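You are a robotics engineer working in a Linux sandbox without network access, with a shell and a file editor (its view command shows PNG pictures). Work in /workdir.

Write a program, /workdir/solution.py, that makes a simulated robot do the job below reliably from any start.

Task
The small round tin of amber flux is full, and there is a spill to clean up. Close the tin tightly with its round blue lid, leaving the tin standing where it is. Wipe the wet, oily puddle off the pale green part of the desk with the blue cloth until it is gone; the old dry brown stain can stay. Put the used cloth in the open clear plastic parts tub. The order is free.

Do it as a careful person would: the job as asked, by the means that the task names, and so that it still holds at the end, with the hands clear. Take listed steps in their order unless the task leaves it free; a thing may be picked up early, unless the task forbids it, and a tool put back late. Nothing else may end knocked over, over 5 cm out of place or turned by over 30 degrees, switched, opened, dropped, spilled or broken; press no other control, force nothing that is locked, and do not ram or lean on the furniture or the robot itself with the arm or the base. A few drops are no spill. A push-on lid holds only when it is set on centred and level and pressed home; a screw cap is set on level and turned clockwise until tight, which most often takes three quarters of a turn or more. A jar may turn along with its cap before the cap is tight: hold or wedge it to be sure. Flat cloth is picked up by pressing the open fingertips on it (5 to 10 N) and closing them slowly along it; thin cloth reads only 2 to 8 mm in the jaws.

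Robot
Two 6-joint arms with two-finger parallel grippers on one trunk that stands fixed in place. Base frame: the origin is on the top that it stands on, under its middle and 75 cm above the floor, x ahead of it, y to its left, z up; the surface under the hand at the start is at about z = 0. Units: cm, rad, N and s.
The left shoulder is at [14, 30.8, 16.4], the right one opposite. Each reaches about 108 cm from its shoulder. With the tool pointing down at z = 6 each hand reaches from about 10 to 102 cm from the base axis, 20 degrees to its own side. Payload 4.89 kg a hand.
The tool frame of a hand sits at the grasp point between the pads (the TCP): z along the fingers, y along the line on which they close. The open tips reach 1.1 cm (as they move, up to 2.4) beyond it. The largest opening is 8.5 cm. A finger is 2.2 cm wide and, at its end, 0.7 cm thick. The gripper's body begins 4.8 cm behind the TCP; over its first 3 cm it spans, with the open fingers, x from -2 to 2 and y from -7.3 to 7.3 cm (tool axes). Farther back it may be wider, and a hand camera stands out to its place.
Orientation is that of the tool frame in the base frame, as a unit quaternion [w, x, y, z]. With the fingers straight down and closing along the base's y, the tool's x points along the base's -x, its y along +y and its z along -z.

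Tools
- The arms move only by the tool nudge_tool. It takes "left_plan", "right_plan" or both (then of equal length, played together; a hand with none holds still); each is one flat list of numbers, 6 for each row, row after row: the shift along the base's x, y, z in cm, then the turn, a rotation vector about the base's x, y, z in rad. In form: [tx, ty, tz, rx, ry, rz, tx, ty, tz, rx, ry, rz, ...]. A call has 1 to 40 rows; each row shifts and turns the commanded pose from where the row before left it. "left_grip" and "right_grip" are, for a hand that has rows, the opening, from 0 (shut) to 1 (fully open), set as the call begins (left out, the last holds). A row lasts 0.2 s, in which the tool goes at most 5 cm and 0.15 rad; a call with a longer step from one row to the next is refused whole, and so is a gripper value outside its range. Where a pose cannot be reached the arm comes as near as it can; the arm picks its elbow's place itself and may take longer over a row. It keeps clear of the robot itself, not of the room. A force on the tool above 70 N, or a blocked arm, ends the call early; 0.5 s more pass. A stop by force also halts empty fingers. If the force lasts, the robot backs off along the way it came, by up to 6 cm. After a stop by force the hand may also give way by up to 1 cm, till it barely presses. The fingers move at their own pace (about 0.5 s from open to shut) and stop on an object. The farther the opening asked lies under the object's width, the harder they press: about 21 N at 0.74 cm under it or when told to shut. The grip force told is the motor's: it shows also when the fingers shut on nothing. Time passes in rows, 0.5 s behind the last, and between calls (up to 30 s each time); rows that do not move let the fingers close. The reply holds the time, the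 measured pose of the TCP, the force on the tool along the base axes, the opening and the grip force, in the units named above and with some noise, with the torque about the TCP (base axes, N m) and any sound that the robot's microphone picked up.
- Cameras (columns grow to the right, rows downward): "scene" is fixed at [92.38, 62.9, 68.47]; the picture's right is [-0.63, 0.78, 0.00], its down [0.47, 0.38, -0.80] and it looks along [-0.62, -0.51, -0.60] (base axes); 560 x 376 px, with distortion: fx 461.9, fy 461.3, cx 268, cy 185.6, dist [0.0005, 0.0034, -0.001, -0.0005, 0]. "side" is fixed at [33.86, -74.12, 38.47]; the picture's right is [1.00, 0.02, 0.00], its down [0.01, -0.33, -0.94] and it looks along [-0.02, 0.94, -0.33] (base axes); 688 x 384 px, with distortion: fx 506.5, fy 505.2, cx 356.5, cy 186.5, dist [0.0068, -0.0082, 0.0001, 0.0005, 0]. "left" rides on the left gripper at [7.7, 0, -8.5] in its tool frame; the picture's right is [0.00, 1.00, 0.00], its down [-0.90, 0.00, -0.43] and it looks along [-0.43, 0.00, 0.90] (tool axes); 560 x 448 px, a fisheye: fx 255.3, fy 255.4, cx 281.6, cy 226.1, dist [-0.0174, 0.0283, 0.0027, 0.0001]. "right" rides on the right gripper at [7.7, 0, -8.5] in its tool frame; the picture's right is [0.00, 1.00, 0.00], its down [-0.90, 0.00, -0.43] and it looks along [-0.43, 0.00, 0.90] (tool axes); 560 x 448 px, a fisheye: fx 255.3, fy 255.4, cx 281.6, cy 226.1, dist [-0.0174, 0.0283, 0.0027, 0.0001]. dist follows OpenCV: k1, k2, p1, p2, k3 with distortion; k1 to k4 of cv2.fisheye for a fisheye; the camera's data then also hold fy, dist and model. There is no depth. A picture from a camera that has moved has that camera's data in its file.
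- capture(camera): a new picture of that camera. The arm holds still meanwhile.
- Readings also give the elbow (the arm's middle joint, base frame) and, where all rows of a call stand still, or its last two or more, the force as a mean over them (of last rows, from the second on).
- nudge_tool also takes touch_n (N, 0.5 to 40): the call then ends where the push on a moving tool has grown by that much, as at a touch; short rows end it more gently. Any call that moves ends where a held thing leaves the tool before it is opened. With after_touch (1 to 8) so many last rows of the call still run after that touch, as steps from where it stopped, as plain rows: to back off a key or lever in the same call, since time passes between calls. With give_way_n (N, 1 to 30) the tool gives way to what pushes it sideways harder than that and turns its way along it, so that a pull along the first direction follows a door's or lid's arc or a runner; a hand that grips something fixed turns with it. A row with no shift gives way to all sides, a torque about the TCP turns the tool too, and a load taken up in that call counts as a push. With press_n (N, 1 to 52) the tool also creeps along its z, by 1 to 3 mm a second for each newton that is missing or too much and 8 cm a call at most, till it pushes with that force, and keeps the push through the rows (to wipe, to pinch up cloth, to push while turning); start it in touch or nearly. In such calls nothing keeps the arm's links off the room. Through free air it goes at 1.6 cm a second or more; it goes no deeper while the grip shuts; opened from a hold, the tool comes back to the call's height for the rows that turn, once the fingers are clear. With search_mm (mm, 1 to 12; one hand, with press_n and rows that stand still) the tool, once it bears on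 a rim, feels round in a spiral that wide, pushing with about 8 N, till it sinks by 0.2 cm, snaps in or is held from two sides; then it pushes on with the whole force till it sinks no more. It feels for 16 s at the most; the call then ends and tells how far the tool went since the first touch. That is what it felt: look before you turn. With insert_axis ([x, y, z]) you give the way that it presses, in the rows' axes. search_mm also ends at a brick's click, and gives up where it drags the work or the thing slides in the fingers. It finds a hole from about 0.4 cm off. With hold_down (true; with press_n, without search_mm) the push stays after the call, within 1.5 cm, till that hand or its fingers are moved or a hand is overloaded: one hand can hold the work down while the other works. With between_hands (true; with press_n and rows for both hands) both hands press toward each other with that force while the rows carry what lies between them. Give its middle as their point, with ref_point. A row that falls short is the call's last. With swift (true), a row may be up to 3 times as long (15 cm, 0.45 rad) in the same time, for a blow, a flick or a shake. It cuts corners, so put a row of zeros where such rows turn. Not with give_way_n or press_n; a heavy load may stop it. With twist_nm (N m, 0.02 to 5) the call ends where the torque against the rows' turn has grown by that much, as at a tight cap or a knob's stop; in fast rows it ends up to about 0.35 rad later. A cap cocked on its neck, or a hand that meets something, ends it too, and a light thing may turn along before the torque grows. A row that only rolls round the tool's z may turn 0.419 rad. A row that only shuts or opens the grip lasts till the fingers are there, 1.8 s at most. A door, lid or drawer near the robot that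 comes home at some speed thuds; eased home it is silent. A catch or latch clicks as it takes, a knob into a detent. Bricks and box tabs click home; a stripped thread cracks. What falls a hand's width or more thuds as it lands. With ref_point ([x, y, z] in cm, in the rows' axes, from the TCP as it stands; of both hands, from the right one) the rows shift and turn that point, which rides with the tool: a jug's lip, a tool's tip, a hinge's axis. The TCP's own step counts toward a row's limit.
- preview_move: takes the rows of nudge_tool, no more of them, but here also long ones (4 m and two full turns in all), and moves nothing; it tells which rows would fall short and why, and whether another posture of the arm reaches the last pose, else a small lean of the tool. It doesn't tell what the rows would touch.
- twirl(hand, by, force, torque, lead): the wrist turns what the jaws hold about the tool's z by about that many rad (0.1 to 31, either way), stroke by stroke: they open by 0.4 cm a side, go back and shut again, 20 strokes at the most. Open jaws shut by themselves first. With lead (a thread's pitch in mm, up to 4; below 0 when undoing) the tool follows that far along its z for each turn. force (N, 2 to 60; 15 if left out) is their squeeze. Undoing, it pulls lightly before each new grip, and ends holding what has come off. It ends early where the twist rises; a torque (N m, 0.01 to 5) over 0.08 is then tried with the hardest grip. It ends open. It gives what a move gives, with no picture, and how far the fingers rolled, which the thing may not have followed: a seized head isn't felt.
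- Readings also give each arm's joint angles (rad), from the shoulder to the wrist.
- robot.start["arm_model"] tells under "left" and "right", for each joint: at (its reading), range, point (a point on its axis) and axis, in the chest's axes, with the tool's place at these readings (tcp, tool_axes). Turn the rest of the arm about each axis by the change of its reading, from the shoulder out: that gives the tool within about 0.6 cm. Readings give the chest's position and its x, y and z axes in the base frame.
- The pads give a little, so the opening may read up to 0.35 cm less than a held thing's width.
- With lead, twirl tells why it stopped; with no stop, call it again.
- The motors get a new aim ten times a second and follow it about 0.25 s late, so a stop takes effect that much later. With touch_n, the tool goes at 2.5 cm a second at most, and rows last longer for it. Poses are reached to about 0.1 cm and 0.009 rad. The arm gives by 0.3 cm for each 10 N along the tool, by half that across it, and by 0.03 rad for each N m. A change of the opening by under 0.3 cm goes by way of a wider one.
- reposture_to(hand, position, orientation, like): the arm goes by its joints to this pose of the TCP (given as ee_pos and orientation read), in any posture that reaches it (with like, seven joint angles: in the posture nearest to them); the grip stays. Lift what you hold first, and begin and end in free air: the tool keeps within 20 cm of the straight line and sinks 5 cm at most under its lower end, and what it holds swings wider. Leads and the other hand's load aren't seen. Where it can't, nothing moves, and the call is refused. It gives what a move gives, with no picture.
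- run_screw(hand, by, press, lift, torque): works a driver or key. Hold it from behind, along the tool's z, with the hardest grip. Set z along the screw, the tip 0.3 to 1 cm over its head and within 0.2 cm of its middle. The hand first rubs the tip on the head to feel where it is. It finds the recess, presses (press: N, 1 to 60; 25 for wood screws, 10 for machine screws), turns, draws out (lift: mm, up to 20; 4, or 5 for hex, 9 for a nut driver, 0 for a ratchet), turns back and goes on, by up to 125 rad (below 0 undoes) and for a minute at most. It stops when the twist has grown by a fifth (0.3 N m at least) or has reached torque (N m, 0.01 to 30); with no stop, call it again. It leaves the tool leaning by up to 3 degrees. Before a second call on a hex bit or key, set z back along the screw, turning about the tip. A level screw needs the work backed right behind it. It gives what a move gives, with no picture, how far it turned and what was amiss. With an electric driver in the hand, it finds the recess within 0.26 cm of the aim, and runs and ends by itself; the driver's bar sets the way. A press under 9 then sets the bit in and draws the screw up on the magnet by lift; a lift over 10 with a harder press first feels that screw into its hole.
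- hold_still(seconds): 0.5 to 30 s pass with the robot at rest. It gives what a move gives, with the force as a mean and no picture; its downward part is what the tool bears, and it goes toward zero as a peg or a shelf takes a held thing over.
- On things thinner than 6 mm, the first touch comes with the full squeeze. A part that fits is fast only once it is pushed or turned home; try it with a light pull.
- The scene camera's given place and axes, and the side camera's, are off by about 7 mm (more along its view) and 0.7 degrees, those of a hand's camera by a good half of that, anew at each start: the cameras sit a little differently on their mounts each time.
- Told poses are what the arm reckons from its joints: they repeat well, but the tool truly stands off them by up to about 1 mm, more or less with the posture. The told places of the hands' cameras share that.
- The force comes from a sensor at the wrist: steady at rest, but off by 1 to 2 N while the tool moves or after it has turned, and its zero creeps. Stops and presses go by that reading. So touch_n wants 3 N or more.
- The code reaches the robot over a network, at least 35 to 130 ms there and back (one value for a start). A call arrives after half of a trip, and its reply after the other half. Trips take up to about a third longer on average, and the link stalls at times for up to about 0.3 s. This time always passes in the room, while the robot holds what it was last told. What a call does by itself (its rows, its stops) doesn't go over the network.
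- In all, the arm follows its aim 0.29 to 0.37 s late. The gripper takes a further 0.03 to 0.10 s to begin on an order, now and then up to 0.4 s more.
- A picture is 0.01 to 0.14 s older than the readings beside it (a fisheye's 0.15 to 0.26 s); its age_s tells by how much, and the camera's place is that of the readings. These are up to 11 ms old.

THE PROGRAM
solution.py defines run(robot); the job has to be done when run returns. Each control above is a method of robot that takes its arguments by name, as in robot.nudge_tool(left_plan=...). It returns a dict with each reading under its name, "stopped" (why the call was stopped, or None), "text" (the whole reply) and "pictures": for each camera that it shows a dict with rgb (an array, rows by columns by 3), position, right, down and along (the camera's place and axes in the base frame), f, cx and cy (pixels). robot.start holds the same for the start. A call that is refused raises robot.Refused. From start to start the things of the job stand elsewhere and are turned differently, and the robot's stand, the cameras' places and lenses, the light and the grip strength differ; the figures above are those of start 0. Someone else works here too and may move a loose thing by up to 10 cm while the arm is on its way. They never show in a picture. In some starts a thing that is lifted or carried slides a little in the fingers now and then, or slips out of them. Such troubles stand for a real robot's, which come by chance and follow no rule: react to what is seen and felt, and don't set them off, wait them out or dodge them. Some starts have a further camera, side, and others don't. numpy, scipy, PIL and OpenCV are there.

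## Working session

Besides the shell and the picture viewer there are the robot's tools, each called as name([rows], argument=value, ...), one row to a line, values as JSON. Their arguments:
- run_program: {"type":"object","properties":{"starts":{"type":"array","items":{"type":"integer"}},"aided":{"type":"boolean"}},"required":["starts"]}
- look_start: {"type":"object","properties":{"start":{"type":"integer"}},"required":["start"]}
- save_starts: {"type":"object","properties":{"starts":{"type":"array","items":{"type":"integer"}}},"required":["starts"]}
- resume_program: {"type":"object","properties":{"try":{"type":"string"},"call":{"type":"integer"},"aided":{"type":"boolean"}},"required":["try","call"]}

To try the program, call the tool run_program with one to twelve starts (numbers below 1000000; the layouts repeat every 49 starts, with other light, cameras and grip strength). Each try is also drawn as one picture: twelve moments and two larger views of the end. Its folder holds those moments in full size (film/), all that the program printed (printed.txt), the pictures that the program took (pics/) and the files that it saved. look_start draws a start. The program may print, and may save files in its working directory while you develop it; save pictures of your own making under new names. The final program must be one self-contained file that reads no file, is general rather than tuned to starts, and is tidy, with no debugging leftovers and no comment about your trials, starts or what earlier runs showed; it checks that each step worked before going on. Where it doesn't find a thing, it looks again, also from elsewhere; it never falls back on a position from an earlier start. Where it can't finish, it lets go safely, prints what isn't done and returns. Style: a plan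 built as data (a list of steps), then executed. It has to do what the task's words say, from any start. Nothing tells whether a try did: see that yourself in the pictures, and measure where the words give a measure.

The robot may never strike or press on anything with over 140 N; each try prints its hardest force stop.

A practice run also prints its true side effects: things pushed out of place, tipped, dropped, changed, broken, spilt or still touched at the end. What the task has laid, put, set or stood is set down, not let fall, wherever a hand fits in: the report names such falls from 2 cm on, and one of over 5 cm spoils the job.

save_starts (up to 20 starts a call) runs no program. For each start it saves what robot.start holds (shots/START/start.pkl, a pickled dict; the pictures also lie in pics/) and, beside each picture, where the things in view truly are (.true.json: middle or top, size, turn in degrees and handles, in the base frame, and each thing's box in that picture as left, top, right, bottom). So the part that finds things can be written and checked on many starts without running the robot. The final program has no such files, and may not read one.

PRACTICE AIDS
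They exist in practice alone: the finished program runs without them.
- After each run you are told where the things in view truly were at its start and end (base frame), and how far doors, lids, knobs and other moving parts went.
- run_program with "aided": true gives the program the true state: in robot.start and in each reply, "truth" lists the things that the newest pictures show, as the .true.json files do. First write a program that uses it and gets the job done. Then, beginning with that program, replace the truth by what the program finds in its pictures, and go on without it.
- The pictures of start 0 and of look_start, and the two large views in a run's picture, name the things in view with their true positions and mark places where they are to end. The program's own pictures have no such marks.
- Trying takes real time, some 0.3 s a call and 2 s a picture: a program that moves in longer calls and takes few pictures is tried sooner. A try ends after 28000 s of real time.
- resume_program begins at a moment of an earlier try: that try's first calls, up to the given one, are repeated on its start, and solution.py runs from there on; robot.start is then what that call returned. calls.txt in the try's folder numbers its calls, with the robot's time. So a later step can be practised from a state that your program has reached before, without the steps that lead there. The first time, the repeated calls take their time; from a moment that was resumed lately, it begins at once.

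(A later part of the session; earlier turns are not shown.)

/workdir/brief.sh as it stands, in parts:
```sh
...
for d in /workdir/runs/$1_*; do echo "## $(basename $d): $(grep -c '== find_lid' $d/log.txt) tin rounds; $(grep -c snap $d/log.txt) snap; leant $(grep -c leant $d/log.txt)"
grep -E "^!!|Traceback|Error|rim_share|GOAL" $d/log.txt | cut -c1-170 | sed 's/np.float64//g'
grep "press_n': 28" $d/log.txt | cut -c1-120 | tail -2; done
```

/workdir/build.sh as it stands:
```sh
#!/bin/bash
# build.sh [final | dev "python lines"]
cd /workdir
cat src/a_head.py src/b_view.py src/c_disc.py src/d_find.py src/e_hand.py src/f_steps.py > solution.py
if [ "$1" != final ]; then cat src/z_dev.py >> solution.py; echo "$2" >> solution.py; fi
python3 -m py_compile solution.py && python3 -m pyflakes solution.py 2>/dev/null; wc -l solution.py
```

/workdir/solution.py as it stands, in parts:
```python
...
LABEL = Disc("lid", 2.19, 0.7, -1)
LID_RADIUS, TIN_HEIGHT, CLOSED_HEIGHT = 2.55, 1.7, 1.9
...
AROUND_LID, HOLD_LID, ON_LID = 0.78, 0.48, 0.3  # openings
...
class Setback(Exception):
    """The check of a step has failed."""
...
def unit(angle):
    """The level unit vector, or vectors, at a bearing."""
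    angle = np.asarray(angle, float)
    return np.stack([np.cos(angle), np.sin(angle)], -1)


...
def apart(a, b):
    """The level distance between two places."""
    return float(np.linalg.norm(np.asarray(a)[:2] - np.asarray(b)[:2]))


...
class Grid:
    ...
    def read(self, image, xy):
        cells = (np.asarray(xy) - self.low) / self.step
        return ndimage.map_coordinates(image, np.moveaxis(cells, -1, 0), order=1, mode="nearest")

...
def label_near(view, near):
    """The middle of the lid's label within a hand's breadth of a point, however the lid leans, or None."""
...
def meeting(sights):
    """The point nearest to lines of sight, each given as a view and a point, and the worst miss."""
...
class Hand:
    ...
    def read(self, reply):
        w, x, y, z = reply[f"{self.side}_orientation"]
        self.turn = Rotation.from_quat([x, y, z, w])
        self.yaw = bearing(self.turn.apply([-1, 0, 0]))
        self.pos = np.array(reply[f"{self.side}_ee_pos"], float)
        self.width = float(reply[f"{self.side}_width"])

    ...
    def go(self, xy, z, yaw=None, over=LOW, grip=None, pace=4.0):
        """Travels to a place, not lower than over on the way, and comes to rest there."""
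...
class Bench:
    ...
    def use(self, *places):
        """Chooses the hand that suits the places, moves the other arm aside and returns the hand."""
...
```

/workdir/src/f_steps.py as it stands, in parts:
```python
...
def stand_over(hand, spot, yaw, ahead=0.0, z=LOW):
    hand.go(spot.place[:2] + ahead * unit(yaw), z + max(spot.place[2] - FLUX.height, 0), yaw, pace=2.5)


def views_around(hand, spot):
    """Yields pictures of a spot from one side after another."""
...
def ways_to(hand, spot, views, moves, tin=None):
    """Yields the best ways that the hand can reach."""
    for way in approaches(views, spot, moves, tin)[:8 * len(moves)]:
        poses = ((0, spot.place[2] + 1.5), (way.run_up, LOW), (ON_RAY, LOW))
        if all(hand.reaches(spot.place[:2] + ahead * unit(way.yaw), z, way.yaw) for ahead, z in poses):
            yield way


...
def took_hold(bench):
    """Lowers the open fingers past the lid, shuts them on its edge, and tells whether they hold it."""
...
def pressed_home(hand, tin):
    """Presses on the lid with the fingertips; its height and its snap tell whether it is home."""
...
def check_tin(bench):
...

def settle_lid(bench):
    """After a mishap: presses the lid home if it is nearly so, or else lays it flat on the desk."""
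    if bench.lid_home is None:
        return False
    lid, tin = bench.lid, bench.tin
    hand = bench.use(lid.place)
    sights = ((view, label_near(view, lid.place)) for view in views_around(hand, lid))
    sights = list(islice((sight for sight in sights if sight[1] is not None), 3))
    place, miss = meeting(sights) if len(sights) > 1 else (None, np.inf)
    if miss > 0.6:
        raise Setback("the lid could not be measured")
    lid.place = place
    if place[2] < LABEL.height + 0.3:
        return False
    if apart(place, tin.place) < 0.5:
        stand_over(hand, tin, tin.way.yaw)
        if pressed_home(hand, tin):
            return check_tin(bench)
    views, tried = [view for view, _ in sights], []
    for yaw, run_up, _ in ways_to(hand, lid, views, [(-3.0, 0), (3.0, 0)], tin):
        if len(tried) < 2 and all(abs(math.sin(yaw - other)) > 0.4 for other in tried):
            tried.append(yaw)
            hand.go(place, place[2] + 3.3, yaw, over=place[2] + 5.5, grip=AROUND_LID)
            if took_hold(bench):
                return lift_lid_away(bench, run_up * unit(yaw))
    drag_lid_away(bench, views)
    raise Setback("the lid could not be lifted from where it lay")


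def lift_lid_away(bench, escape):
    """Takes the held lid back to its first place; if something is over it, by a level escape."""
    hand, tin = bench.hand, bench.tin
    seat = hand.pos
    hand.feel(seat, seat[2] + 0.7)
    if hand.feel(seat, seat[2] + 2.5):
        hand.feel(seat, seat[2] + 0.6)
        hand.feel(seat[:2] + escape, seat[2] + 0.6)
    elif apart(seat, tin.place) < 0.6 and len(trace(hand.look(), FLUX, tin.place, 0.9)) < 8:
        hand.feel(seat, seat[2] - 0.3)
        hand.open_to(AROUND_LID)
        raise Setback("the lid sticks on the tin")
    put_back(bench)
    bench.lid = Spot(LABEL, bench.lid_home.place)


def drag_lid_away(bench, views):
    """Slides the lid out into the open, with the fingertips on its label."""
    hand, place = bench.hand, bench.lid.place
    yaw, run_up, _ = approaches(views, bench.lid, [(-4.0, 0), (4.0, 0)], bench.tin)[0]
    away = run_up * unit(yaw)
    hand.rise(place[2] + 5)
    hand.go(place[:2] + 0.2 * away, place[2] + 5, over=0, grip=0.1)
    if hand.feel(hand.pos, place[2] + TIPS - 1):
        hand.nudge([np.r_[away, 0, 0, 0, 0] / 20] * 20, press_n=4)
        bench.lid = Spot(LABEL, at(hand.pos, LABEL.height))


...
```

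```bash
cd /workdir; awk '/== settle_lid/{c++} c>=3' runs/024_start98/log.txt | sed 's/np.float64//g' | cut -c1-200 | grep -v "preview\|capture\|label_near" | sed -n 1,110p
```

```text
== settle_lid
117 150.0 l 4 {'left_grip': 0.78} [39.02, 13.32, 19.91] F [0.9, -0.2, -0.6] w 6.68 0.0  
119 153.1 l 12  [31.03, 9.04, 11.08] F [2.7, -0.4, -1.1] w 6.68 0.0  
122 157.5 l 18  [31.03, 9.02, 10.93] F [-0.3, 0.2, -0.1] w 6.68 0.0  
125 160.7 l 12  [31.01, 8.98, 10.97] F [1.3, -0.2, -0.5] w 6.68 0.0  
    meeting (array([30.98,  9.3 ,  3.12]), 0.03482744773956625)
127 164.3 l 14  [31.03, 9.64, 7.58] F [-0.8, -0.1, 0.9] w 6.68 0.1  
128 165.9 l 4 {'left_grip': 0.3} [31.03, 9.64, 7.58] F [-1.1, -0.1, 0.7] w 2.52 0.0  
129 169.6 l 22 {'touch_n': 4} [31.07, 9.63, 5.21] F [0.1, -0.2, 1.4] w 2.52 0.3 stopped in row 15 (left hand): the force on the tool changed by as muc 
      TRUE flux tin [30.9, 10.0, 0.9] 0
      TRUE flux tin lid [31.0, 9.6, 2.3] 9
      TRUE cordless soldering iron [30.4, 0.2, 3.7] 13
130 173.2 l 12 {'press_n': 28} [31.22, 9.49, 4.73] F [-1.1, -1.8, 23.2] w 2.52 3.2  
      TRUE flux tin [30.9, 10.0, 0.8] 0
      TRUE flux tin lid [31.6, 9.8, 2.2] 8
      TRUE cordless soldering iron [30.4, 0.3, 3.6] 14
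131 174.8 l 10  [31.09, 9.66, 4.94] F [-0.5, 2.1, 3.0] w 2.57 0.1 stopped in row 5 (left hand): the held thing left the tool; the comman 
      TRUE flux tin [30.6, 9.8, 0.9] 0
      TRUE flux tin lid [30.7, 9.9, 2.0] 12
      TRUE cordless soldering iron [30.5, 0.4, 3.6] 13
132 177.4 l 10  [31.2, 9.5, 7.39] F [0.2, 0.4, -0.7] w 2.57 0.1  
      TRUE flux tin [30.5, 9.7, 0.9] 0
      TRUE flux tin lid [30.7, 9.9, 2.1] 16
      TRUE cordless soldering iron [30.6, 0.3, 3.6] 9
    approaches [(-90, -3.0, 0), (90, 3.0, 0), (-75, -3.0, 0), (105, 3.0, 0), (75, 3.0, 0)]
136 180.6 l 10 {'left_grip': 0.78} [30.97, 9.29, 6.42] F [-1.0, 0.1, 0.0] w 6.6 0.0  
137 183.7 l 12 {'touch_n': 4} [30.97, 9.28, 3.69] F [0.2, 0.6, 0.3] w 6.6 0.1  
138 185.8 l 7  [30.98, 9.28, 4.29] F [0.3, 0.1, -0.5] w 6.6 0.1  
139 187.6 l 4 {'left_grip': 0.48} [31.0, 9.27, 4.36] F [0.0, 0.1, -0.5] w 4.08 0.1  
      TRUE flux tin [30.5, 10.4, 0.9] 0
      TRUE flux tin lid [31.9, 11.0, 1.8] 17
140 189.3 l 4 {'left_grip': 0.78} [31.0, 9.27, 4.36] F [-0.1, 0.2, -0.4] w 6.68 0.0  
159 196.3 l 26 {'left_grip': 0.78} [30.99, 9.31, 6.41] F [4.7, 0.0, -1.7] w 6.68 0.0  
160 199.4 l 12 {'touch_n': 4} [30.99, 9.29, 3.59] F [-0.4, -0.1, 0.1] w 6.68 0.0  
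161 201.4 l 7  [31.0, 9.3, 4.33] F [-0.4, 0.1, -0.2] w 6.68 0.1  
162 203.1 l 4 {'left_grip': 0.48} [31.0, 9.3, 4.33] F [-0.3, -0.3, -0.4] w 4.08 0.1  
      TRUE flux tin [30.6, 10.4, 0.9] 0
      TRUE flux tin lid [32.3, 11.1, 1.7] 19
163 204.8 l 4 {'left_grip': 0.78} [31.0, 9.3, 4.32] F [-0.6, -0.2, -0.3] w 6.68 0.0  
    approaches [(-90, -4.0, 0), (90, 4.0, 0), (-75, -4.0, 0), (105, 4.0, 0), (75, 4.0, 0)]
191 208.9 l 8  [30.96, 9.32, 8.1] F [-0.1, -0.1, -0.4] w 6.68 0.1  
192 210.9 l 7 {'left_grip': 0.1} [30.93, 10.01, 8.08] F [0.0, -0.5, -0.4] w 0.8 0.0  
193 214.5 l 15 {'touch_n': 4} [31.05, 10.01, 4.79] F [-0.1, 0.0, 1.7] w 0.8 0.7 stopped in row 15 (left hand): the force on the tool changed by as muc 
      TRUE flux tin lid [32.4, 11.1, 2.0] 0
194 219.2 l 20 {'press_n': 4} [31.05, 13.93, 4.77] F [-0.4, -1.2, 3.3] w 0.8 0.0  
      TRUE flux tin [30.6, 14.1, 0.9] 0
      TRUE flux tin lid [32.4, 15.0, 2.0] 0
!! Setback the lid could not be lifted from where it lay
== put_back
195 221.4 l 8  [31.01, 13.96, 7.41] F [-0.3, 0.2, -0.2] w 0.8 0.1  
      TRUE flux tin lid [32.5, 15.1, 1.6] 22
196 223.3 l 4 {'left_grip': 0.78} [31.01, 13.96, 7.4] F [-0.4, 0.3, -0.3] w 6.68 0.1  
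== find_lid
198 227.7 l 17  [31.01, 14.01, 19.97] F [-1.9, 0.9, 0.7] w 6.68 0.1  
== settle_lid
200 229.3 l 4 {'left_grip': 0.78} [31.01, 14.01, 19.97] F [-2.0, 0.8, 0.7] w 6.68 0.0  
202 232.4 l 12  [32.89, 15.19, 11.06] F [-0.5, 0.5, 0.4] w 6.68 0.0  
205 236.8 l 18  [32.94, 15.16, 10.97] F [-3.5, 0.8, 1.6] w 6.68 0.0  
208 240.0 l 12  [32.93, 15.23, 10.93] F [-2.2, 0.2, 0.6] w 6.68 0.1  
    meeting (array([32.5 , 15.15,  1.92]), 0.015961802472929776)
    approaches [(45, 3.0, 0), (-135, -3.0, 0), (30, 3.0, 0), (60, 3.0, 0), (-120, -3.0, 0)]
213 243.5 l 12 {'left_grip': 0.78} [32.46, 15.2, 5.24] F [-0.6, 0.0, 0.8] w 6.68 0.0  
214 246.6 l 12 {'touch_n': 4} [32.57, 15.19, 2.43] F [0.1, 0.6, 0.0] w 6.68 0.0  
215 248.7 l 7  [32.53, 15.2, 3.1] F [0.4, 0.4, -0.7] w 6.68 0.2  
216 250.3 l 4 {'left_grip': 0.48} [32.54, 15.2, 3.11] F [0.6, 0.7, -0.2] w 5.12 32.3  
      TRUE flux tin [30.7, 13.9, 0.9] 0
      TRUE flux tin lid [32.5, 15.1, 1.6] 24
217 252.0 l 5 {'touch_n': 4} [32.48, 15.22, 3.85] F [-0.2, -0.1, -0.5] w 5.12 32.2  
      TRUE flux tin lid [32.4, 15.1, 2.3] 24
218 254.2 l 8 {'touch_n': 4} [32.55, 15.23, 5.55] F [-0.1, -0.1, 0.1] w 5.12 32.0  
      TRUE flux tin lid [32.5, 15.2, 4.1] 24
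219 257.3 l 12  [45.03, 15.02, 7.5] F [-1.9, 0.1, 0.8] w 5.12 32.5  
      TRUE flux tin lid [44.9, 15.0, 6.0] 24
220 260.7 l 16 {'touch_n': 4} [45.01, 14.95, 2.75] F [0.1, -0.1, 0.0] w 5.12 32.6 stopped in row 14 (left hand): the force on the tool changed by as muc 
      TRUE flux tin lid [44.9, 14.9, 1.3] 18
221 262.3 l 4 {'left_grip': 0.78} [45.01, 14.95, 2.75] F [0.2, 0.0, 0.0] w 6.68 0.1  
      TRUE flux tin lid [44.7, 14.9, 0.3] 0
222 264.8 l 9  [45.0, 15.0, 7.54] F [0.5, 0.0, -0.2] w 6.68 0.1  
223 266.2 l 4 {'left_grip': 0.78} [45.0, 15.0, 7.54] F [0.3, -0.1, -0.1] w 6.68 0.1  
== find_tin
225 270.0 l 13  [31.07, 9.64, 20.0] F [0.6, 0.2, 0.1] w 6.68 0.0  
== study_tin
227 271.6 l 4 {'left_grip': 0.78} [31.07, 9.64, 20.0] F [0.4, 0.1, 0.0] w 6.68 0.0  
229 274.7 l 12  [30.65, 13.91, 11.01] F [1.6, 0.1, 0.0] w 6.68 0.2  
    calibrate (array([ 0.16,  0.42, -0.06]), [[44.97, 15.04, 0.68], [31.08, 9.63, 1.67], [38.97, 13.23, 0.7], [30.71, 13.89, 1.66]], 0.022)
232 279.3 l 18  [30.78, 13.92, 11.06] F [-1.2, 0.5, 0.9] w 6.68 0.1  
    calibrate (array([ 0.19,  0.45, -0.05]), [[31.08, 9.63, 1.68], [38.98, 13.23, 0.71], [30.72, 13.92, 1.62]], 0.018)
235 282.9 l 12  [30.71, 13.9, 10.96] F [0.6, 0.2, 0.5] w 6.68 0.0  
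    calibrate (array([ 0.19,  0.45, -0.05]), [[31.08, 9.63, 1.68], [38.98, 13.23, 0.71], [30.72, 13.92, 1.62]], 0.018)
    approaches [(30, 0.8, -1), (30, -0.8, 1), (0, 0.8, -1), (0, -0.8, 1), (-15, -0.8, 1)]
240 286.4 l 10  [27.69, 12.23, 7.51] F [1.2, 0.0, 0.4] w 6.68 0.1  
    calibrate (array([ 0.19,  0.45, -0.04]), [[31.08, 9.63, 1.68], [38.98, 13.23, 0.71], [30.72, 13.92, 1.62]], 0.018)
242 288.9 l 8  [30.7, 13.88, 7.49] F [1.5, 0.0, 0.1] w 6.68 0.0  
    calibrate (array([ 0.16,  0.41, -0.05]), [[31.08, 9.63, 1.68], [38.98, 13.23, 0.71], [30.71, 13.93, 1.62]], 0.023)
== study_lid
244 290.7 l 4 {'left_grip': 0.78} [30.7, 13.88, 7.49] F [1.3, -0.2, 0.2] w 6.68 0.0  
246 293.8 l 12  [44.97, 15.03, 10.94] F [1.5, 0.0, -0.3] w 6.68 0.1  
    calibrate (array([ 0.16,  0.41, -0.05]), [[31.08, 9.63, 1.68], [38.98, 13.23, 0.71], [30.71, 13.93, 1.62], [44.7, 14.92, 0.7]], 0.023)
249 298.3 l 18  [44.78, 14.93, 11.04] F [-0.7, 0.0, 0.5] w 6.68 0.1  
    calibrate (array([ 0.16,  0.42, -0.06]), [[38.98, 13.24, 0.71], [30.71, 13.93, 1.62], [44.68, 14.92, 0.71]], 0.021)
252 301.6 l 12  [44.61, 14.95, 10.98] F [0.5, 0.3, 0.3] w 6.68 0.0  
    calibrate (array([ 0.16,  0.42, -0.06]), [[38.98, 13.24, 0.71], [30.71, 13.93, 1.63], [44.67, 14.92, 0.71]], 0.02)
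    approaches [(0, 0.0, 0), (-15, 0.0, 0), (15, 0.0, 0), (-30, 0.0, 0), (30, 0.0, 0)]
257 304.6 l 8  [41.23, 14.86, 7.56] F [0.3, -0.1, 0.2] w 6.68 0.0  
    calibrate (array([ 0.16,  0.43, -0.09]), [[38.98, 13.24, 0.72], [30.71, 13.93, 1.63], [44.68, 14.92, 0.7]], 0.021)
259 307.1 l 8  [44.6, 14.93, 7.46] F [0.1, -0.1, 0.1] w 6.68 0.1  
    calibrate (array([ 0.2 ,  0.42, -0.09]), [[38.98, 13.24, 0.72], [30.71, 13.94, 1.63], [44.67, 14.92, 0.7]], 0.021)
== grip_lid
261 309.3 l 7 {'left_grip': 0.78} [44.67, 14.93, 4.05] F [0.4, 0.1, 1.0] w 6.68 0.2  
263 312.2 l 12 {'touch_n': 4} [44.7, 14.91, 1.68] F [-0.1, 0.2, 0.8] w 6.68 0.2 stopped in row 11 (left hand): the force on the tool changed by as muc 
```

```bash
cd /workdir; awk '/== settle_lid/{c++} c>=3' runs/024_start124/log.txt | sed 's/np.float64//g' | cut -c1-200 | grep -v "preview\|capture\|label_near" | sed -n 1,110p
```

```text
== settle_lid
145 187.9 l 4 {'left_grip': 0.78} [35.25, 8.96, 20.0] F [1.3, 2.9, -1.4] w 6.67 0.0  
147 192.5 l 19  [36.05, 9.07, 11.04] F [-0.5, -2.9, 0.1] w 6.67 0.0  
150 197.0 l 18  [36.02, 8.96, 11.02] F [0.9, 2.9, -0.9] w 6.67 0.0  
153 200.3 l 12  [36.03, 8.95, 11.0] F [0.1, 0.0, -0.3] w 6.67 0.1  
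156 204.6 l 17  [36.02, 8.95, 11.04] F [1.7, 4.4, -1.1] w 6.67 0.1  
159 210.7 l 26  [36.05, 8.93, 11.04] F [-0.9, -5.0, 0.3] w 6.67 0.2  
162 214.4 l 14  [36.04, 8.94, 11.01] F [-0.2, -1.4, -0.2] w 6.67 0.1  
165 217.6 l 12  [36.05, 9.01, 11.0] F [0.4, 1.5, -0.2] w 6.67 0.0  
    meeting (array([35.66,  9.28,  2.76]), 0.021085701441391436)
    approaches [(-75, -3.0, 0), (105, 3.0, 0), (-90, -3.0, 0), (90, 3.0, 0), (75, 3.0, 0)]
170 221.5 l 13 {'left_grip': 0.78} [35.6, 9.36, 6.14] F [2.0, 4.4, -1.6] w 6.67 0.1  
171 224.6 l 12 {'touch_n': 4} [35.72, 9.2, 3.17] F [-0.7, -0.3, 0.4] w 6.67 0.0  
172 226.8 l 7  [35.7, 9.19, 3.93] F [-0.3, 0.0, -0.2] w 6.67 0.0  
173 228.5 l 4 {'left_grip': 0.48} [35.7, 9.2, 3.93] F [0.0, -0.1, -0.1] w 4.08 0.1  
      TRUE flux tin lid [35.9, 9.1, 2.2] 52
174 230.2 l 4 {'left_grip': 0.78} [35.7, 9.2, 3.92] F [-0.3, 0.1, -0.1] w 6.67 0.0  
187 237.0 l 26 {'left_grip': 0.78} [35.7, 9.24, 6.04] F [-2.9, -9.3, 2.4] w 6.67 0.0  
188 240.1 l 12 {'touch_n': 4} [35.7, 9.23, 3.27] F [-0.4, -0.1, 0.2] w 6.67 0.2  
189 242.2 l 7  [35.69, 9.23, 3.99] F [0.0, -0.1, -0.5] w 6.67 0.0  
190 244.2 l 4 {'left_grip': 0.48} [35.7, 9.23, 3.98] F [0.2, 0.1, -0.5] w 4.08 0.0  
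      TRUE flux tin lid [36.0, 8.8, 2.3] 56
191 245.9 l 4 {'left_grip': 0.78} [35.7, 9.23, 3.97] F [0.1, 0.3, -0.9] w 6.67 0.1  
    approaches [(-90, -4.0, 0), (90, 4.0, 0), (75, 4.0, 0), (-105, -4.0, 0), (-75, -4.0, 0)]
225 250.7 l 8  [35.73, 9.22, 7.77] F [-0.5, 0.3, -0.9] w 6.67 0.1  
226 252.8 l 7 {'left_grip': 0.1} [35.63, 10.08, 7.74] F [-0.3, 0.0, -0.4] w 0.89 0.0  
227 254.9 l 15 {'touch_n': 4} [35.63, 10.04, 6.69] F [0.3, 0.6, 0.1] w 0.89 0.0 stopped in row 8 (left hand): the force on the tool changed by as much 
      TRUE flux tin lid [35.9, 8.8, 2.2] 53
228 259.6 l 20 {'press_n': 4} [35.63, 14.11, 4.16] F [0.2, -0.3, 0.0] w 0.89 0.1  
!! Setback the lid could not be lifted from where it lay
== put_back
229 262.0 l 8  [35.64, 14.09, 7.57] F [0.0, 0.2, 0.1] w 0.89 0.1  
230 263.9 l 4 {'left_grip': 0.78} [35.64, 14.09, 7.57] F [0.3, 0.3, -0.3] w 6.6 0.0  
== find_lid
232 268.9 l 19  [35.63, 14.11, 19.97] F [1.2, 4.9, -1.2] w 6.6 0.2  
235 272.3 l 13  [35.62, 14.11, 19.95] F [1.9, 7.7, -1.2] w 6.6 0.1  
== settle_lid
237 273.9 l 4 {'left_grip': 0.78} [35.62, 14.11, 19.95] F [2.1, 7.4, -1.5] w 6.6 0.1  
239 278.6 l 19  [36.43, 8.14, 11.03] F [0.3, 1.4, 0.4] w 6.6 0.1  
242 283.0 l 18  [36.41, 8.13, 11.0] F [1.9, 7.7, -1.8] w 6.6 0.0  
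245 286.3 l 12  [36.47, 8.17, 10.99] F [1.2, 5.2, -1.1] w 6.6 0.1  
248 290.4 l 16  [36.49, 8.09, 11.0] F [2.6, 9.5, -1.8] w 6.6 0.0  
251 296.5 l 26  [36.49, 8.08, 10.96] F [-0.4, -0.5, 0.5] w 6.6 0.0  
254 300.2 l 14  [36.41, 8.25, 11.0] F [1.2, 3.5, -0.6] w 6.6 0.1  
257 303.5 l 12  [36.47, 8.07, 10.98] F [1.8, 6.1, -0.9] w 6.6 0.0  
    meeting (array([35.99,  8.92,  2.71]), 0.01110919869805116)
    approaches [(-90, -3.0, 0), (90, 3.0, 0), (-75, -3.0, 0), (105, 3.0, 0), (75, 3.0, 0)]
262 307.8 l 15 {'left_grip': 0.78} [36.02, 8.9, 6.0] F [2.8, 10.3, -1.8] w 6.6 0.0  
263 310.9 l 12 {'touch_n': 4} [36.03, 8.88, 3.24] F [-0.3, -0.3, 0.4] w 6.6 0.1  
264 313.0 l 7  [36.05, 8.89, 3.96] F [-0.1, -0.2, -0.3] w 6.6 0.2  
265 315.0 l 4 {'left_grip': 0.48} [36.04, 8.89, 3.96] F [0.0, -0.2, 0.0] w 4.12 0.0  
      TRUE flux tin lid [35.9, 10.4, 2.2] 51
266 316.7 l 4 {'left_grip': 0.78} [36.04, 8.89, 3.96] F [-0.4, -0.3, 0.0] w 6.6 0.0  
      TRUE flux tin lid [35.6, 10.3, 2.0] 44
285 320.9 l 11 {'left_grip': 0.78} [35.96, 9.0, 5.98] F [-0.7, -2.2, 0.5] w 6.6 0.2  
286 324.0 l 12 {'touch_n': 4} [36.0, 8.85, 3.22] F [-0.1, -0.1, -0.2] w 6.6 0.1  
287 326.1 l 7  [35.97, 8.86, 3.86] F [-0.2, 0.2, -0.3] w 6.6 0.0  
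288 327.9 l 4 {'left_grip': 0.48} [35.97, 8.86, 3.86] F [0.1, 0.0, -0.1] w 4.12 0.0  
      TRUE flux tin lid [35.5, 10.4, 2.1] 46
289 329.6 l 4 {'left_grip': 0.78} [35.97, 8.86, 3.86] F [0.0, -0.1, -0.3] w 6.6 0.0  
    approaches [(-90, -4.0, 0), (90, 4.0, 0), (75, 4.0, 0), (-105, -4.0, 0), (-75, -4.0, 0)]
317 333.9 l 8  [36.0, 8.84, 7.73] F [0.5, -0.3, -0.3] w 6.6 0.0  
318 336.1 l 7 {'left_grip': 0.1} [35.94, 9.72, 7.72] F [0.4, -0.6, -0.7] w 0.89 0.1  
319 339.8 l 15 {'touch_n': 4} [35.95, 9.68, 4.04] F [-0.1, 0.9, 1.4] w 0.89 0.1  
      TRUE flux tin lid [35.0, 10.7, 1.1] 18
      TRUE cordless soldering iron [35.5, 0.3, 3.7] 17
!! Setback the lid could not be lifted from where it lay
== put_back
320 342.1 l 8  [35.97, 9.72, 7.51] F [0.2, 1.1, 0.2] w 0.89 0.1  
      TRUE flux tin lid [34.8, 10.8, 1.4] 26
      TRUE cordless soldering iron [35.5, 0.2, 3.6] 9
321 344.1 l 4 {'left_grip': 0.78} [35.97, 9.72, 7.51] F [0.2, 1.0, 0.0] w 6.65 0.1  
== find_lid
323 348.6 l 17  [35.96, 8.93, 20.0] F [-0.8, -2.9, 1.3] w 6.65 0.1  
== settle_lid
325 350.2 l 4 {'left_grip': 0.78} [35.96, 8.93, 20.01] F [-1.1, -2.8, 1.5] w 6.65 0.1  
327 353.4 l 12  [35.08, 10.95, 11.0] F [-1.5, -6.1, 1.5] w 6.65 0.0  
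330 357.9 l 18  [35.08, 10.96, 10.97] F [-0.1, 0.2, 0.7] w 6.65 0.1  
333 361.2 l 12  [35.08, 10.94, 10.98] F [-1.0, -3.1, 1.5] w 6.65 0.0  
    meeting (array([34.86, 10.82,  1.73]), 0.002036164694551701)
    approaches [(-90, -3.0, 0), (90, 3.0, 0), (75, 3.0, 0), (-105, -3.0, 0), (-75, -3.0, 0)]
338 366.1 l 18 {'left_grip': 0.78} [34.79, 10.79, 5.07] F [0.6, 2.4, 0.5] w 6.65 0.0  
339 369.2 l 12 {'touch_n': 4} [34.87, 10.81, 2.23] F [0.0, 0.0, 0.0] w 6.65 0.1  
340 371.4 l 7  [34.9, 10.8, 2.98] F [0.0, -0.2, -0.7] w 6.65 0.0  
341 373.1 l 4 {'left_grip': 0.48} [34.9, 10.8, 2.99] F [0.0, 0.4, -0.4] w 5.12 32.2  
      TRUE flux tin lid [34.9, 10.9, 1.4] 26
342 374.8 l 5 {'touch_n': 4} [34.91, 10.81, 3.68] F [-0.2, 0.0, 0.2] w 5.12 32.1  
      TRUE flux tin lid [34.9, 10.8, 2.1] 27
343 377.4 l 9 {'touch_n': 4} [34.87, 10.86, 5.52] F [-0.1, -0.6, -0.3] w 5.12 32.1  
      TRUE flux tin lid [34.9, 10.9, 4.0] 27
344 381.7 l 18  [50.03, 14.91, 7.48] F [-1.8, -5.9, 1.0] w 5.12 31.8  
      TRUE flux tin lid [50.0, 14.9, 6.0] 27
345 385.0 l 16 {'touch_n': 4} [50.1, 15.02, 2.96] F [0.7, 0.8, 0.3] w 5.08 31.8 stopped in row 14 (left hand): the force on the tool changed by as muc 
      TRUE flux tin lid [50.2, 15.0, 1.5] 25
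346 386.9 l 4 {'left_grip': 0.78} [50.1, 15.02, 2.96] F [0.2, 0.3, 0.5] w 6.67 0.0  
      TRUE flux tin lid [50.1, 15.0, 0.3] 0
347 389.4 l 9  [50.03, 15.0, 7.54] F [0.4, 0.1, 0.4] w 6.67 0.1  
348 391.0 l 4 {'left_grip': 0.78} [50.02, 15.0, 7.54] F [0.4, 0.5, 0.1] w 6.67 0.2  
== find_tin
350 395.5 l 17  [19.86, 4.62, 20.03] F [1.0, 0.3, 0.4] w 6.67 0.0  
== study_tin
352 397.2 l 4 {'left_grip': 0.78} [19.86, 4.62, 20.03] F [0.9, 0.1, 0.5] w 6.67 0.2  
354 400.4 l 12  [19.87, 4.62, 10.96] F [0.0, -2.7, 1.3] w 6.67 0.1  
    calibrate (array([0.17, 0.11, 1.09]), [[50.01, 14.99, 0.69], [19.88, 4.62, 1.66], [50.3, 14.98, 0.72], [19.89, 4.59, 1.66]], 0.02)
357 405.1 l 18  [19.92, 4.66, 10.93] F [1.5, 3.5, 0.1] w 6.67 0.0  
    calibrate (array([0.17, 0.1 , 1.08]), [[19.89, 4.62, 1.67], [50.3, 14.98, 0.74], [19.9, 4.62, 1.61]], 0.02)
360 408.6 l 12  [19.9, 4.63, 11.01] F [0.5, 0.1, 0.5] w 6.67 0.2  
    calibrate (array([0.17, 0.1 , 1.08]), [[19.89, 4.62, 1.67], [50.3, 14.98, 0.74], [19.91, 4.62, 1.62]], 0.02)
    approaches [(-15, -3.0, -1), (-30, -3.0, -1), (0, -3.0, -1), (15, -3.0, -1), (-30, -0.8, 1)]
365 411.7 l 8  [16.49, 5.49, 7.55] F [1.2, 1.3, 0.3] w 6.67 0.1  
```

```bash
cd /workdir; rm -rf src_v3; cp -r src src_v3; python3 - <<'EOF'
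import re
p='src/f_steps.py'
s=open(p).read()
a=s.index('def settle_lid(bench):'); b=s.index('def lift_lid_away')
new='''def sight_lid(hand, lid):
    """Measures the middle of the lid, however it leans, and returns the pictures that showed it."""
    sights = ((view, label_near(view, lid.place)) for view in views_around(hand, lid))
    sights = list(islice((sight for sight in sights if sight[1] is not None), 3))
    place, miss = meeting(sights) if len(sights) > 1 else (None, np.inf)
    if miss > 0.6:
        raise Setback("the lid could not be measured")
    lid.place = place
    return [view for view, _ in sights]


def settle_lid(bench):
    """After a mishap: presses the lid home if it is nearly so, or else lays it flat on the desk."""
    if bench.lid_home is None:
        return False
    lid, tin = bench.lid, bench.tin
    hand = bench.use(lid.place)
    views = sight_lid(hand, lid)
    if apart(lid.place, tin.place) < 0.5 and abs(lid.place[2] - CLOSED_HEIGHT) < 0.8:
        stand_over(hand, tin, tin.way.yaw)
        if pressed_home(hand, tin):
            return check_tin(bench)
        views = sight_lid(hand, lid)
    tried = []
    while lid.place[2] > LABEL.height + 0.3:
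        way = next((way for way in ways_to(hand, lid, views, [(-3.0, 0), (3.0, 0)], tin)
                    if all(abs(math.sin(way.yaw - other)) > 0.4 for other in tried)), None)
        if way is None or len(tried) == 2:
            drag_lid_away(bench, views)
            raise Setback("the lid could not be lifted from where it lay")
        tried.append(way.yaw)
        hand.go(lid.place, lid.place[2] + 3.3, way.yaw, over=lid.place[2] + 5.5, grip=AROUND_LID)
        if took_hold(bench):
            return lift_lid_away(bench, way.run_up * unit(way.yaw))
        views = sight_lid(hand, lid)
    return False


'''
s=s[:a]+new+s[b:]
s=s.replace('''    """Slides the lid out into the open, with the fingertips on its label."""
    hand, place = bench.hand, bench.lid.place
''','''    """Slides the lid out into the open, with the fingertips on its label, unless the tin would come along."""
    hand, place = bench.hand, bench.lid.place
    if apart(place, bench.tin.place) < LID_RADIUS + 0.5:
        return
''')
open(p,'w').write(s)
EOF
./build.sh dev "_ONLY=[0]; _DROPS=3"; awk 'length>118' solution.py | wc -l
```

```text
1177 solution.py
5
```

run_program(starts=[98,124,147,152], aided=true)

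```text
start 98: the program ran to its end; ended at 363 s after 266 calls; force stops 0; side effects: none; picture: runs/025_start98/film.png
truly, at the start (base frame, cm): flux tin middle [31.1, 9.6, 0.9], turned -104.0 degrees; microfibre cloth middle [45.7, 45.2, 0.3], its own corners [[56.8, 35.2, 0.3], [55.9, 55.6, 0.3], [35.3, 54.8, 0.3], [36.2, 34.4, 0.4]], 100% lying open; clear parts tub top [41.9, -13.8, 1.6], turned 125.0 degrees; black plastic cap middle [56.7, -3.7, 0.9], turned 45.0 degrees; spare slide switch middle [47.8, -10.2, 2.0], turned 33.0 degrees; precision screwdriver middle [50.8, -9.4, 0.9], turned 61.0 degrees; clear parts tub middle [41.9, -13.8, 4.1], turned 125.0 degrees; trimmer cover middle [54.4, -17.6, 1.0], turned 57.0 degrees; white power bank middle [52.9, 6.5, 1.3], turned 34.0 degrees; patterned trimmer body middle [41.6, -14.1, 2.7], turned -169.0 degrees; pink pull tab middle [40.3, -9.8, 1.8], turned -144.0 degrees; trimmer power button middle [52.9, -20.1, 1.0], slid to -0.0 (shut 0.0, open 0.1); black pen middle [45.7, 4.0, 0.8], turned 55.0 degrees; pink plastic hook middle [41.4, -3.8, 0.7], turned -120.0 degrees; black trimmer stand middle [40.5, -19.4, 3.1], turned 125.0 degrees; wire nippers handle middle [41.4, -19.1, 0.8], turned to 0.0 degrees (shut -10.0, open 0.0)
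truly, at the end (base frame, cm): flux tin middle [31.3, 10.1, 0.9], turned -104.0 degrees; microfibre cloth middle [45.7, 45.2, 0.3], its own corners [[56.8, 35.2, 0.3], [55.9, 55.6, 0.3], [35.3, 54.8, 0.3], [36.2, 34.4, 0.4]], 100% lying open; clear parts tub top [41.9, -13.8, 1.6], turned 125.0 degrees; flux tin lid middle [31.3, 10.1, 1.6], turned -107.0 degrees; soldering iron button middle [30.4, -1.8, 4.4], slid to -0.0 (shut 0.0, open 0.1); cordless soldering iron middle [30.4, 0.0, 3.4], turned 90.0 degrees; brass wool pot middle [23.4, 3.2, 1.6], turned 90.0 degrees; battery cell middle [20.5, 12.0, 0.9], turned -180.0 degrees; battery cell middle [20.5, 16.2, 0.9], turned -180.0 degrees; soldering iron stand middle [30.4, -2.8, 2.0], turned 90.0 degrees; spare cell tray middle [20.5, 16.0, 0.5], turned 90.0 degrees; battery cell middle [20.5, 20.4, 0.9], turned -180.0 degrees; black pen middle [45.7, 4.0, 0.8], turned 55.0 degrees; pink plastic hook middle [41.4, -3.8, 0.7], turned -120.0 degrees; cell charger middle [27.0, 29.0, 1.9], turned -90.0 degrees; cell charger spring contact middle [28.7, 31.2, 3.0], slid to -0.06 (shut -0.1, open 0.2)
truly, parts that move: trimmer power button slides from 0 (shut) to 1 (open) mm: -0 at the start, -0 to -0 on the way, -0 at the end; wire nippers handle turns from -10 (shut) to 0 (open) degrees: 0 at the start, 0 to 0 on the way, 0 at the end; vise wing screw turns from 5160 (shut) to -2160 (open) degrees: -0 at the start, -0 to -0 on the way, -0 at the end; circuit board spring contact slides from -1 (shut) to 2 (open) mm: -0.3 at the start, -0.3 to -0.3 on the way, -0.3 at the end; vise jaw slides from -9 (shut) to 22 (open) mm: -0 at the start, -0 to -0 on the way, -0 at the end; brass motor cam turns from 0 (shut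) to 360 (open) degrees: -0 at the start, -0 to -0 on the way, -0 at the end; curved tweezers leg turns from 0 (shut) to 3 (open) degrees: -0 at the start, -0 to -0 on the way, -0 at the end; cell charger spring contact slides from -1 (shut) to 2 (open) mm: -0.6 at the start, -0.6 to -0.6 on the way, -0.6 at the end
carry_lid: dev drop
carry_lid: dev drop
carry_lid: dev drop
done: close the tin

start 124: the program ran to its end; ended at 408 s after 291 calls; force stops 0; side effects: none; picture: runs/025_start124/film.png
truly, at the start (base frame, cm): flux tin middle [19.9, 4.6, 0.9], turned 104.0 degrees; microfibre cloth middle [50.7, 45.2, 0.3], its own corners [[61.8, 35.2, 0.3], [61.0, 55.6, 0.3], [40.4, 54.8, 0.3], [41.2, 34.4, 0.4]], 100% lying open; clear parts tub top [46.8, -13.9, 1.6], turned 125.0 degrees; spare slide switch middle [52.8, -10.2, 2.0], turned 33.0 degrees; black plastic cap middle [61.7, -3.7, 0.9], turned 45.0 degrees; white power bank middle [57.9, 6.5, 1.3], turned 34.0 degrees; precision screwdriver middle [55.8, -9.4, 0.9], turned 61.0 degrees; black pen middle [50.7, 4.0, 0.8], turned 55.0 degrees; clear parts tub middle [46.9, -13.8, 4.1], turned 125.0 degrees; pink plastic hook middle [46.4, -3.8, 0.7], turned -120.0 degrees; pink pull tab middle [45.3, -9.8, 1.8], turned -144.0 degrees; patterned trimmer body middle [46.6, -14.1, 2.7], turned -169.0 degrees; soldering iron button middle [35.4, -1.8, 4.4], slid to -0.0 (shut 0.0, open 0.1); trimmer cover middle [59.4, -17.6, 1.0], turned 57.0 degrees; cordless soldering iron middle [35.4, 0.0, 3.4], turned 90.0 degrees; trimmer power button middle [57.9, -20.1, 1.0], slid to -0.0 (shut 0.0, open 0.1)
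truly, at the end (base frame, cm): flux tin middle [19.3, 5.0, 0.9], turned 103.0 degrees; microfibre cloth middle [50.7, 45.2, 0.3], its own corners [[61.8, 35.2, 0.3], [61.0, 55.6, 0.3], [40.4, 54.8, 0.3], [41.2, 34.4, 0.4]], 100% lying open; clear parts tub top [46.8, -13.9, 1.6], turned 125.0 degrees; flux tin lid middle [19.3, 5.0, 1.6], turned 169.0 degrees; brass wool pot middle [28.4, 3.2, 1.6], turned 90.0 degrees; battery cell middle [25.5, 12.0, 0.9], turned -180.0 degrees; flux brush middle [21.8, -5.3, 0.4], turned -92.0 degrees; battery cell middle [25.5, 16.2, 0.9], turned -180.0 degrees; spare cell tray middle [25.5, 16.0, 0.5], turned 90.0 degrees; soldering iron button middle [35.4, -1.8, 4.4], slid to -0.0 (shut 0.0, open 0.1); cordless soldering iron middle [35.4, 0.0, 3.4], turned 90.0 degrees; battery cell middle [25.5, 20.4, 0.9], turned -180.0 degrees; soldering iron stand middle [35.4, -2.8, 2.0], turned 90.0 degrees; computer mouse middle [28.5, -15.0, 2.2], turned 174.0 degrees; vise wing screw middle [51.5, -36.5, 4.2], turned to -0.0 degrees (shut 5160.0, open -2160.0); vise jaw middle [49.8, -36.7, 4.8], slid to -0.0 (shut -0.9, open 2.2)
truly, parts that move: soldering iron button slides from 0 (shut) to 1 (open) mm: -0 at the start, -0 to -0 on the way, -0 at the end; trimmer power button slides from 0 (shut) to 1 (open) mm: -0 at the start, -0 to -0 on the way, -0 at the end; vise wing screw turns from 5160 (shut) to -2160 (open) degrees: -0 at the start, -0 to -0 on the way, -0 at the end; vise jaw slides from -9 (shut) to 22 (open) mm: -0 at the start, -0 to -0 on the way, -0 at the end; curved tweezers leg turns from 0 (shut) to 3 (open) degrees: -0 at the start, -0 to -0 on the way, -0 at the end; cell charger spring contact slides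 from -1 (shut) to 2 (open) mm: -0.6 at the start, -0.6 to -0.6 on the way, -0.6 at the end; wire nippers handle turns from -10 (shut) to 0 (open) degrees: 0 at the start, 0 to 0 on the way, 0 at the end; charger button slides from 0 (shut) to 1 (open) mm: -0 at the start, -0 to -0 on the way, -0 at the end
carry_lid: the lid slipped out of the fingers
carry_lid: dev drop
carry_lid: dev drop
done: close the tin

start 147: the program ran to its end; ended at 394 s after 267 calls; force stops 0; side effects: none; picture: runs/025_start147/film.png
truly, at the start (base frame, cm): flux tin middle [31.1, 9.6, 0.9], turned -104.0 degrees; microfibre cloth middle [45.7, 45.2, 0.3], its own corners [[56.8, 35.2, 0.3], [56.0, 55.6, 0.3], [35.4, 54.8, 0.3], [36.2, 34.4, 0.4]], 100% lying open; clear parts tub top [41.8, -13.9, 1.6], turned 125.0 degrees; soldering iron button middle [30.4, -1.8, 4.4], slid to -0.0 (shut 0.0, open 0.1); cordless soldering iron middle [30.4, 0.0, 3.4], turned 90.0 degrees; pink plastic hook middle [41.4, -3.8, 0.7], turned -120.0 degrees; clear parts tub middle [41.9, -13.8, 4.1], turned 125.0 degrees; pink pull tab middle [40.3, -9.8, 1.8], turned -144.0 degrees; black pen middle [45.7, 4.0, 0.8], turned 55.0 degrees; soldering iron stand middle [30.4, -2.8, 2.0], turned 90.0 degrees; patterned trimmer body middle [41.6, -14.1, 2.7], turned -169.0 degrees; spare slide switch middle [47.8, -10.2, 2.0], turned 33.0 degrees; brass wool pot middle [23.4, 3.2, 1.6], turned 90.0 degrees; white power bank middle [52.9, 6.5, 1.3], turned 34.0 degrees; precision screwdriver middle [50.8, -9.4, 0.9], turned 61.0 degrees; flux tin lid middle [45.0, 15.0, 0.3], turned 90.0 degrees
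truly, at the end (base frame, cm): flux tin middle [31.1, 10.2, 0.9], turned -104.0 degrees; microfibre cloth middle [45.7, 45.2, 0.3], its own corners [[56.8, 35.2, 0.3], [56.0, 55.6, 0.3], [35.4, 54.8, 0.3], [36.2, 34.4, 0.4]], 100% lying open; clear parts tub top [41.8, -13.9, 1.6], turned 125.0 degrees; flux tin lid middle [31.1, 10.2, 1.6], turned 99.0 degrees; soldering iron button middle [30.4, -1.8, 4.4], slid to -0.0 (shut 0.0, open 0.1); cordless soldering iron middle [30.4, 0.0, 3.4], turned 90.0 degrees; brass wool pot middle [23.4, 3.2, 1.6], turned 90.0 degrees; battery cell middle [20.5, 12.0, 0.9], turned 180.0 degrees; battery cell middle [20.5, 16.2, 0.9], turned 180.0 degrees; soldering iron stand middle [30.4, -2.8, 2.0], turned 90.0 degrees; spare cell tray middle [20.5, 16.0, 0.5], turned 90.0 degrees; battery cell middle [20.5, 20.4, 0.9], turned 180.0 degrees; black pen middle [45.7, 4.0, 0.8], turned 55.0 degrees; pink plastic hook middle [41.4, -3.8, 0.7], turned -120.0 degrees; cell charger middle [27.0, 29.0, 1.9], turned -90.0 degrees; cell charger spring contact middle [28.7, 31.2, 3.0], slid to -0.06 (shut -0.1, open 0.2)
truly, parts that move: soldering iron button slides from 0 (shut) to 1 (open) mm: -0 at the start, -0 to -0 on the way, -0 at the end; vise wing screw turns from 5160 (shut) to -2160 (open) degrees: -0 at the start, -0 to -0 on the way, -0 at the end; circuit board spring contact slides from -1 (shut) to 2 (open) mm: -0.3 at the start, -0.3 to -0.3 on the way, -0.3 at the end; vise jaw slides from -9 (shut) to 22 (open) mm: -0 at the start, -0 to -0 on the way, -0 at the end; brass motor cam turns from 0 (shut) to 360 (open) degrees: -0 at the start, -0 to -0 on the way, -0 at the end; curved tweezers leg turns from 0 (shut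) to 3 (open) degrees: -0 at the start, -0 to -0 on the way, -0 at the end; cell charger spring contact slides from -1 (shut) to 2 (open) mm: -0.6 at the start, -0.6 to -0.6 on the way, -0.6 at the end; power bank button slides from 0 (shut) to 1 (open) mm: -0 at the start, -0 to -0 on the way, -0 at the end
carry_lid: dev drop
carry_lid: dev drop
carry_lid: dev drop
done: close the tin

start 152: the program ran to its end; ended at 255 s after 183 calls; force stops 0; side effects: none; picture: runs/025_start152/film.png
truly, at the start (base frame, cm): flux tin middle [35.9, 15.1, 0.9], turned 57.0 degrees; microfibre cloth middle [50.7, 45.2, 0.3], its own corners [[61.8, 35.2, 0.3], [61.0, 55.6, 0.3], [40.4, 54.8, 0.3], [41.2, 34.4, 0.4]], 100% lying open; clear parts tub top [46.8, -13.9, 1.6], turned 125.0 degrees; soldering iron button middle [35.4, -1.8, 4.4], slid to -0.0 (shut 0.0, open 0.1); cordless soldering iron middle [35.4, 0.0, 3.4], turned 90.0 degrees; soldering iron stand middle [35.4, -2.8, 2.0], turned 90.0 degrees; brass wool pot middle [28.4, 3.2, 1.6], turned 90.0 degrees; pink plastic hook middle [46.4, -3.8, 0.7], turned -120.0 degrees; pink pull tab middle [45.3, -9.8, 1.8], turned -144.0 degrees; clear parts tub middle [46.9, -13.8, 4.1], turned 125.0 degrees; cell charger spring contact middle [33.7, 31.2, 3.0], slid to -0.06 (shut -0.1, open 0.2); black pen middle [50.7, 4.0, 0.8], turned 55.0 degrees; patterned trimmer body middle [46.6, -14.1, 2.7], turned -169.0 degrees; spare slide switch middle [52.8, -10.2, 2.0], turned 33.0 degrees; charger button middle [30.8, 32.0, 2.5], slid to -0.0 (shut 0.0, open 0.1); contact cleaner nozzle middle [28.4, -31.6, 21.4], slid to -0.0 (shut 0.0, open 0.3)
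truly, at the end (base frame, cm): flux tin middle [35.9, 15.3, 0.9], turned 58.0 degrees; microfibre cloth middle [50.7, 45.2, 0.3], its own corners [[61.8, 35.2, 0.3], [61.0, 55.6, 0.3], [40.4, 54.8, 0.3], [41.2, 34.4, 0.4]], 100% lying open; clear parts tub top [46.8, -13.9, 1.6], turned 125.0 degrees; flux tin lid middle [35.9, 15.3, 1.6], turned 87.0 degrees; battery cell middle [25.5, 16.2, 0.9], turned 180.0 degrees; battery cell middle [25.5, 12.0, 0.9], turned 180.0 degrees; spare cell tray middle [25.5, 16.0, 0.5], turned 90.0 degrees; battery cell middle [25.5, 20.4, 0.9], turned 180.0 degrees; soldering iron button middle [35.4, -1.8, 4.4], slid to -0.0 (shut 0.0, open 0.1); brass wool pot middle [28.4, 3.2, 1.6], turned 90.0 degrees; cell charger spring contact middle [33.7, 31.2, 3.0], slid to -0.06 (shut -0.1, open 0.2); cell charger middle [32.0, 29.0, 1.9], turned -90.0 degrees; cordless soldering iron middle [35.4, 0.0, 3.4], turned 90.0 degrees; charger button middle [30.8, 32.0, 2.5], slid to -0.0 (shut 0.0, open 0.1); soldering iron stand middle [35.4, -2.8, 2.0], turned 90.0 degrees; black pen middle [50.7, 4.0, 0.8], turned 55.0 degrees
truly, parts that move: soldering iron button slides from 0 (shut) to 1 (open) mm: -0 at the start, -0 to -0 on the way, -0 at the end; cell charger spring contact slides from -1 (shut) to 2 (open) mm: -0.6 at the start, -0.6 to -0.6 on the way, -0.6 at the end; charger button slides from 0 (shut) to 1 (open) mm: -0 at the start, -0 to -0 on the way, -0 at the end; contact cleaner nozzle slides from 0 (shut) to 3 (open) mm: -0 at the start, -0 to -0 on the way, -0 at the end; vise wing screw turns from 5160 (shut) to -2160 (open) degrees: -0 at the start, -0 to -0 on the way, -0 at the end; vise jaw slides from -9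 (shut) to 22 (open) mm: -0 at the start, -0 to -0 on the way, -0 at the end; curved tweezers leg turns from 0 (shut) to 3 (open) degrees: -0 at the start, -0 to -0 on the way, -0 at the end; trimmer power button slides from 0 (shut) to 1 (open) mm: -0 at the start, -0 to -0 on the way, -0 at the end
carry_lid: dev drop
settle_lid: the lid slipped out of the fingers
carry_lid: dev drop
done: close the tin
```

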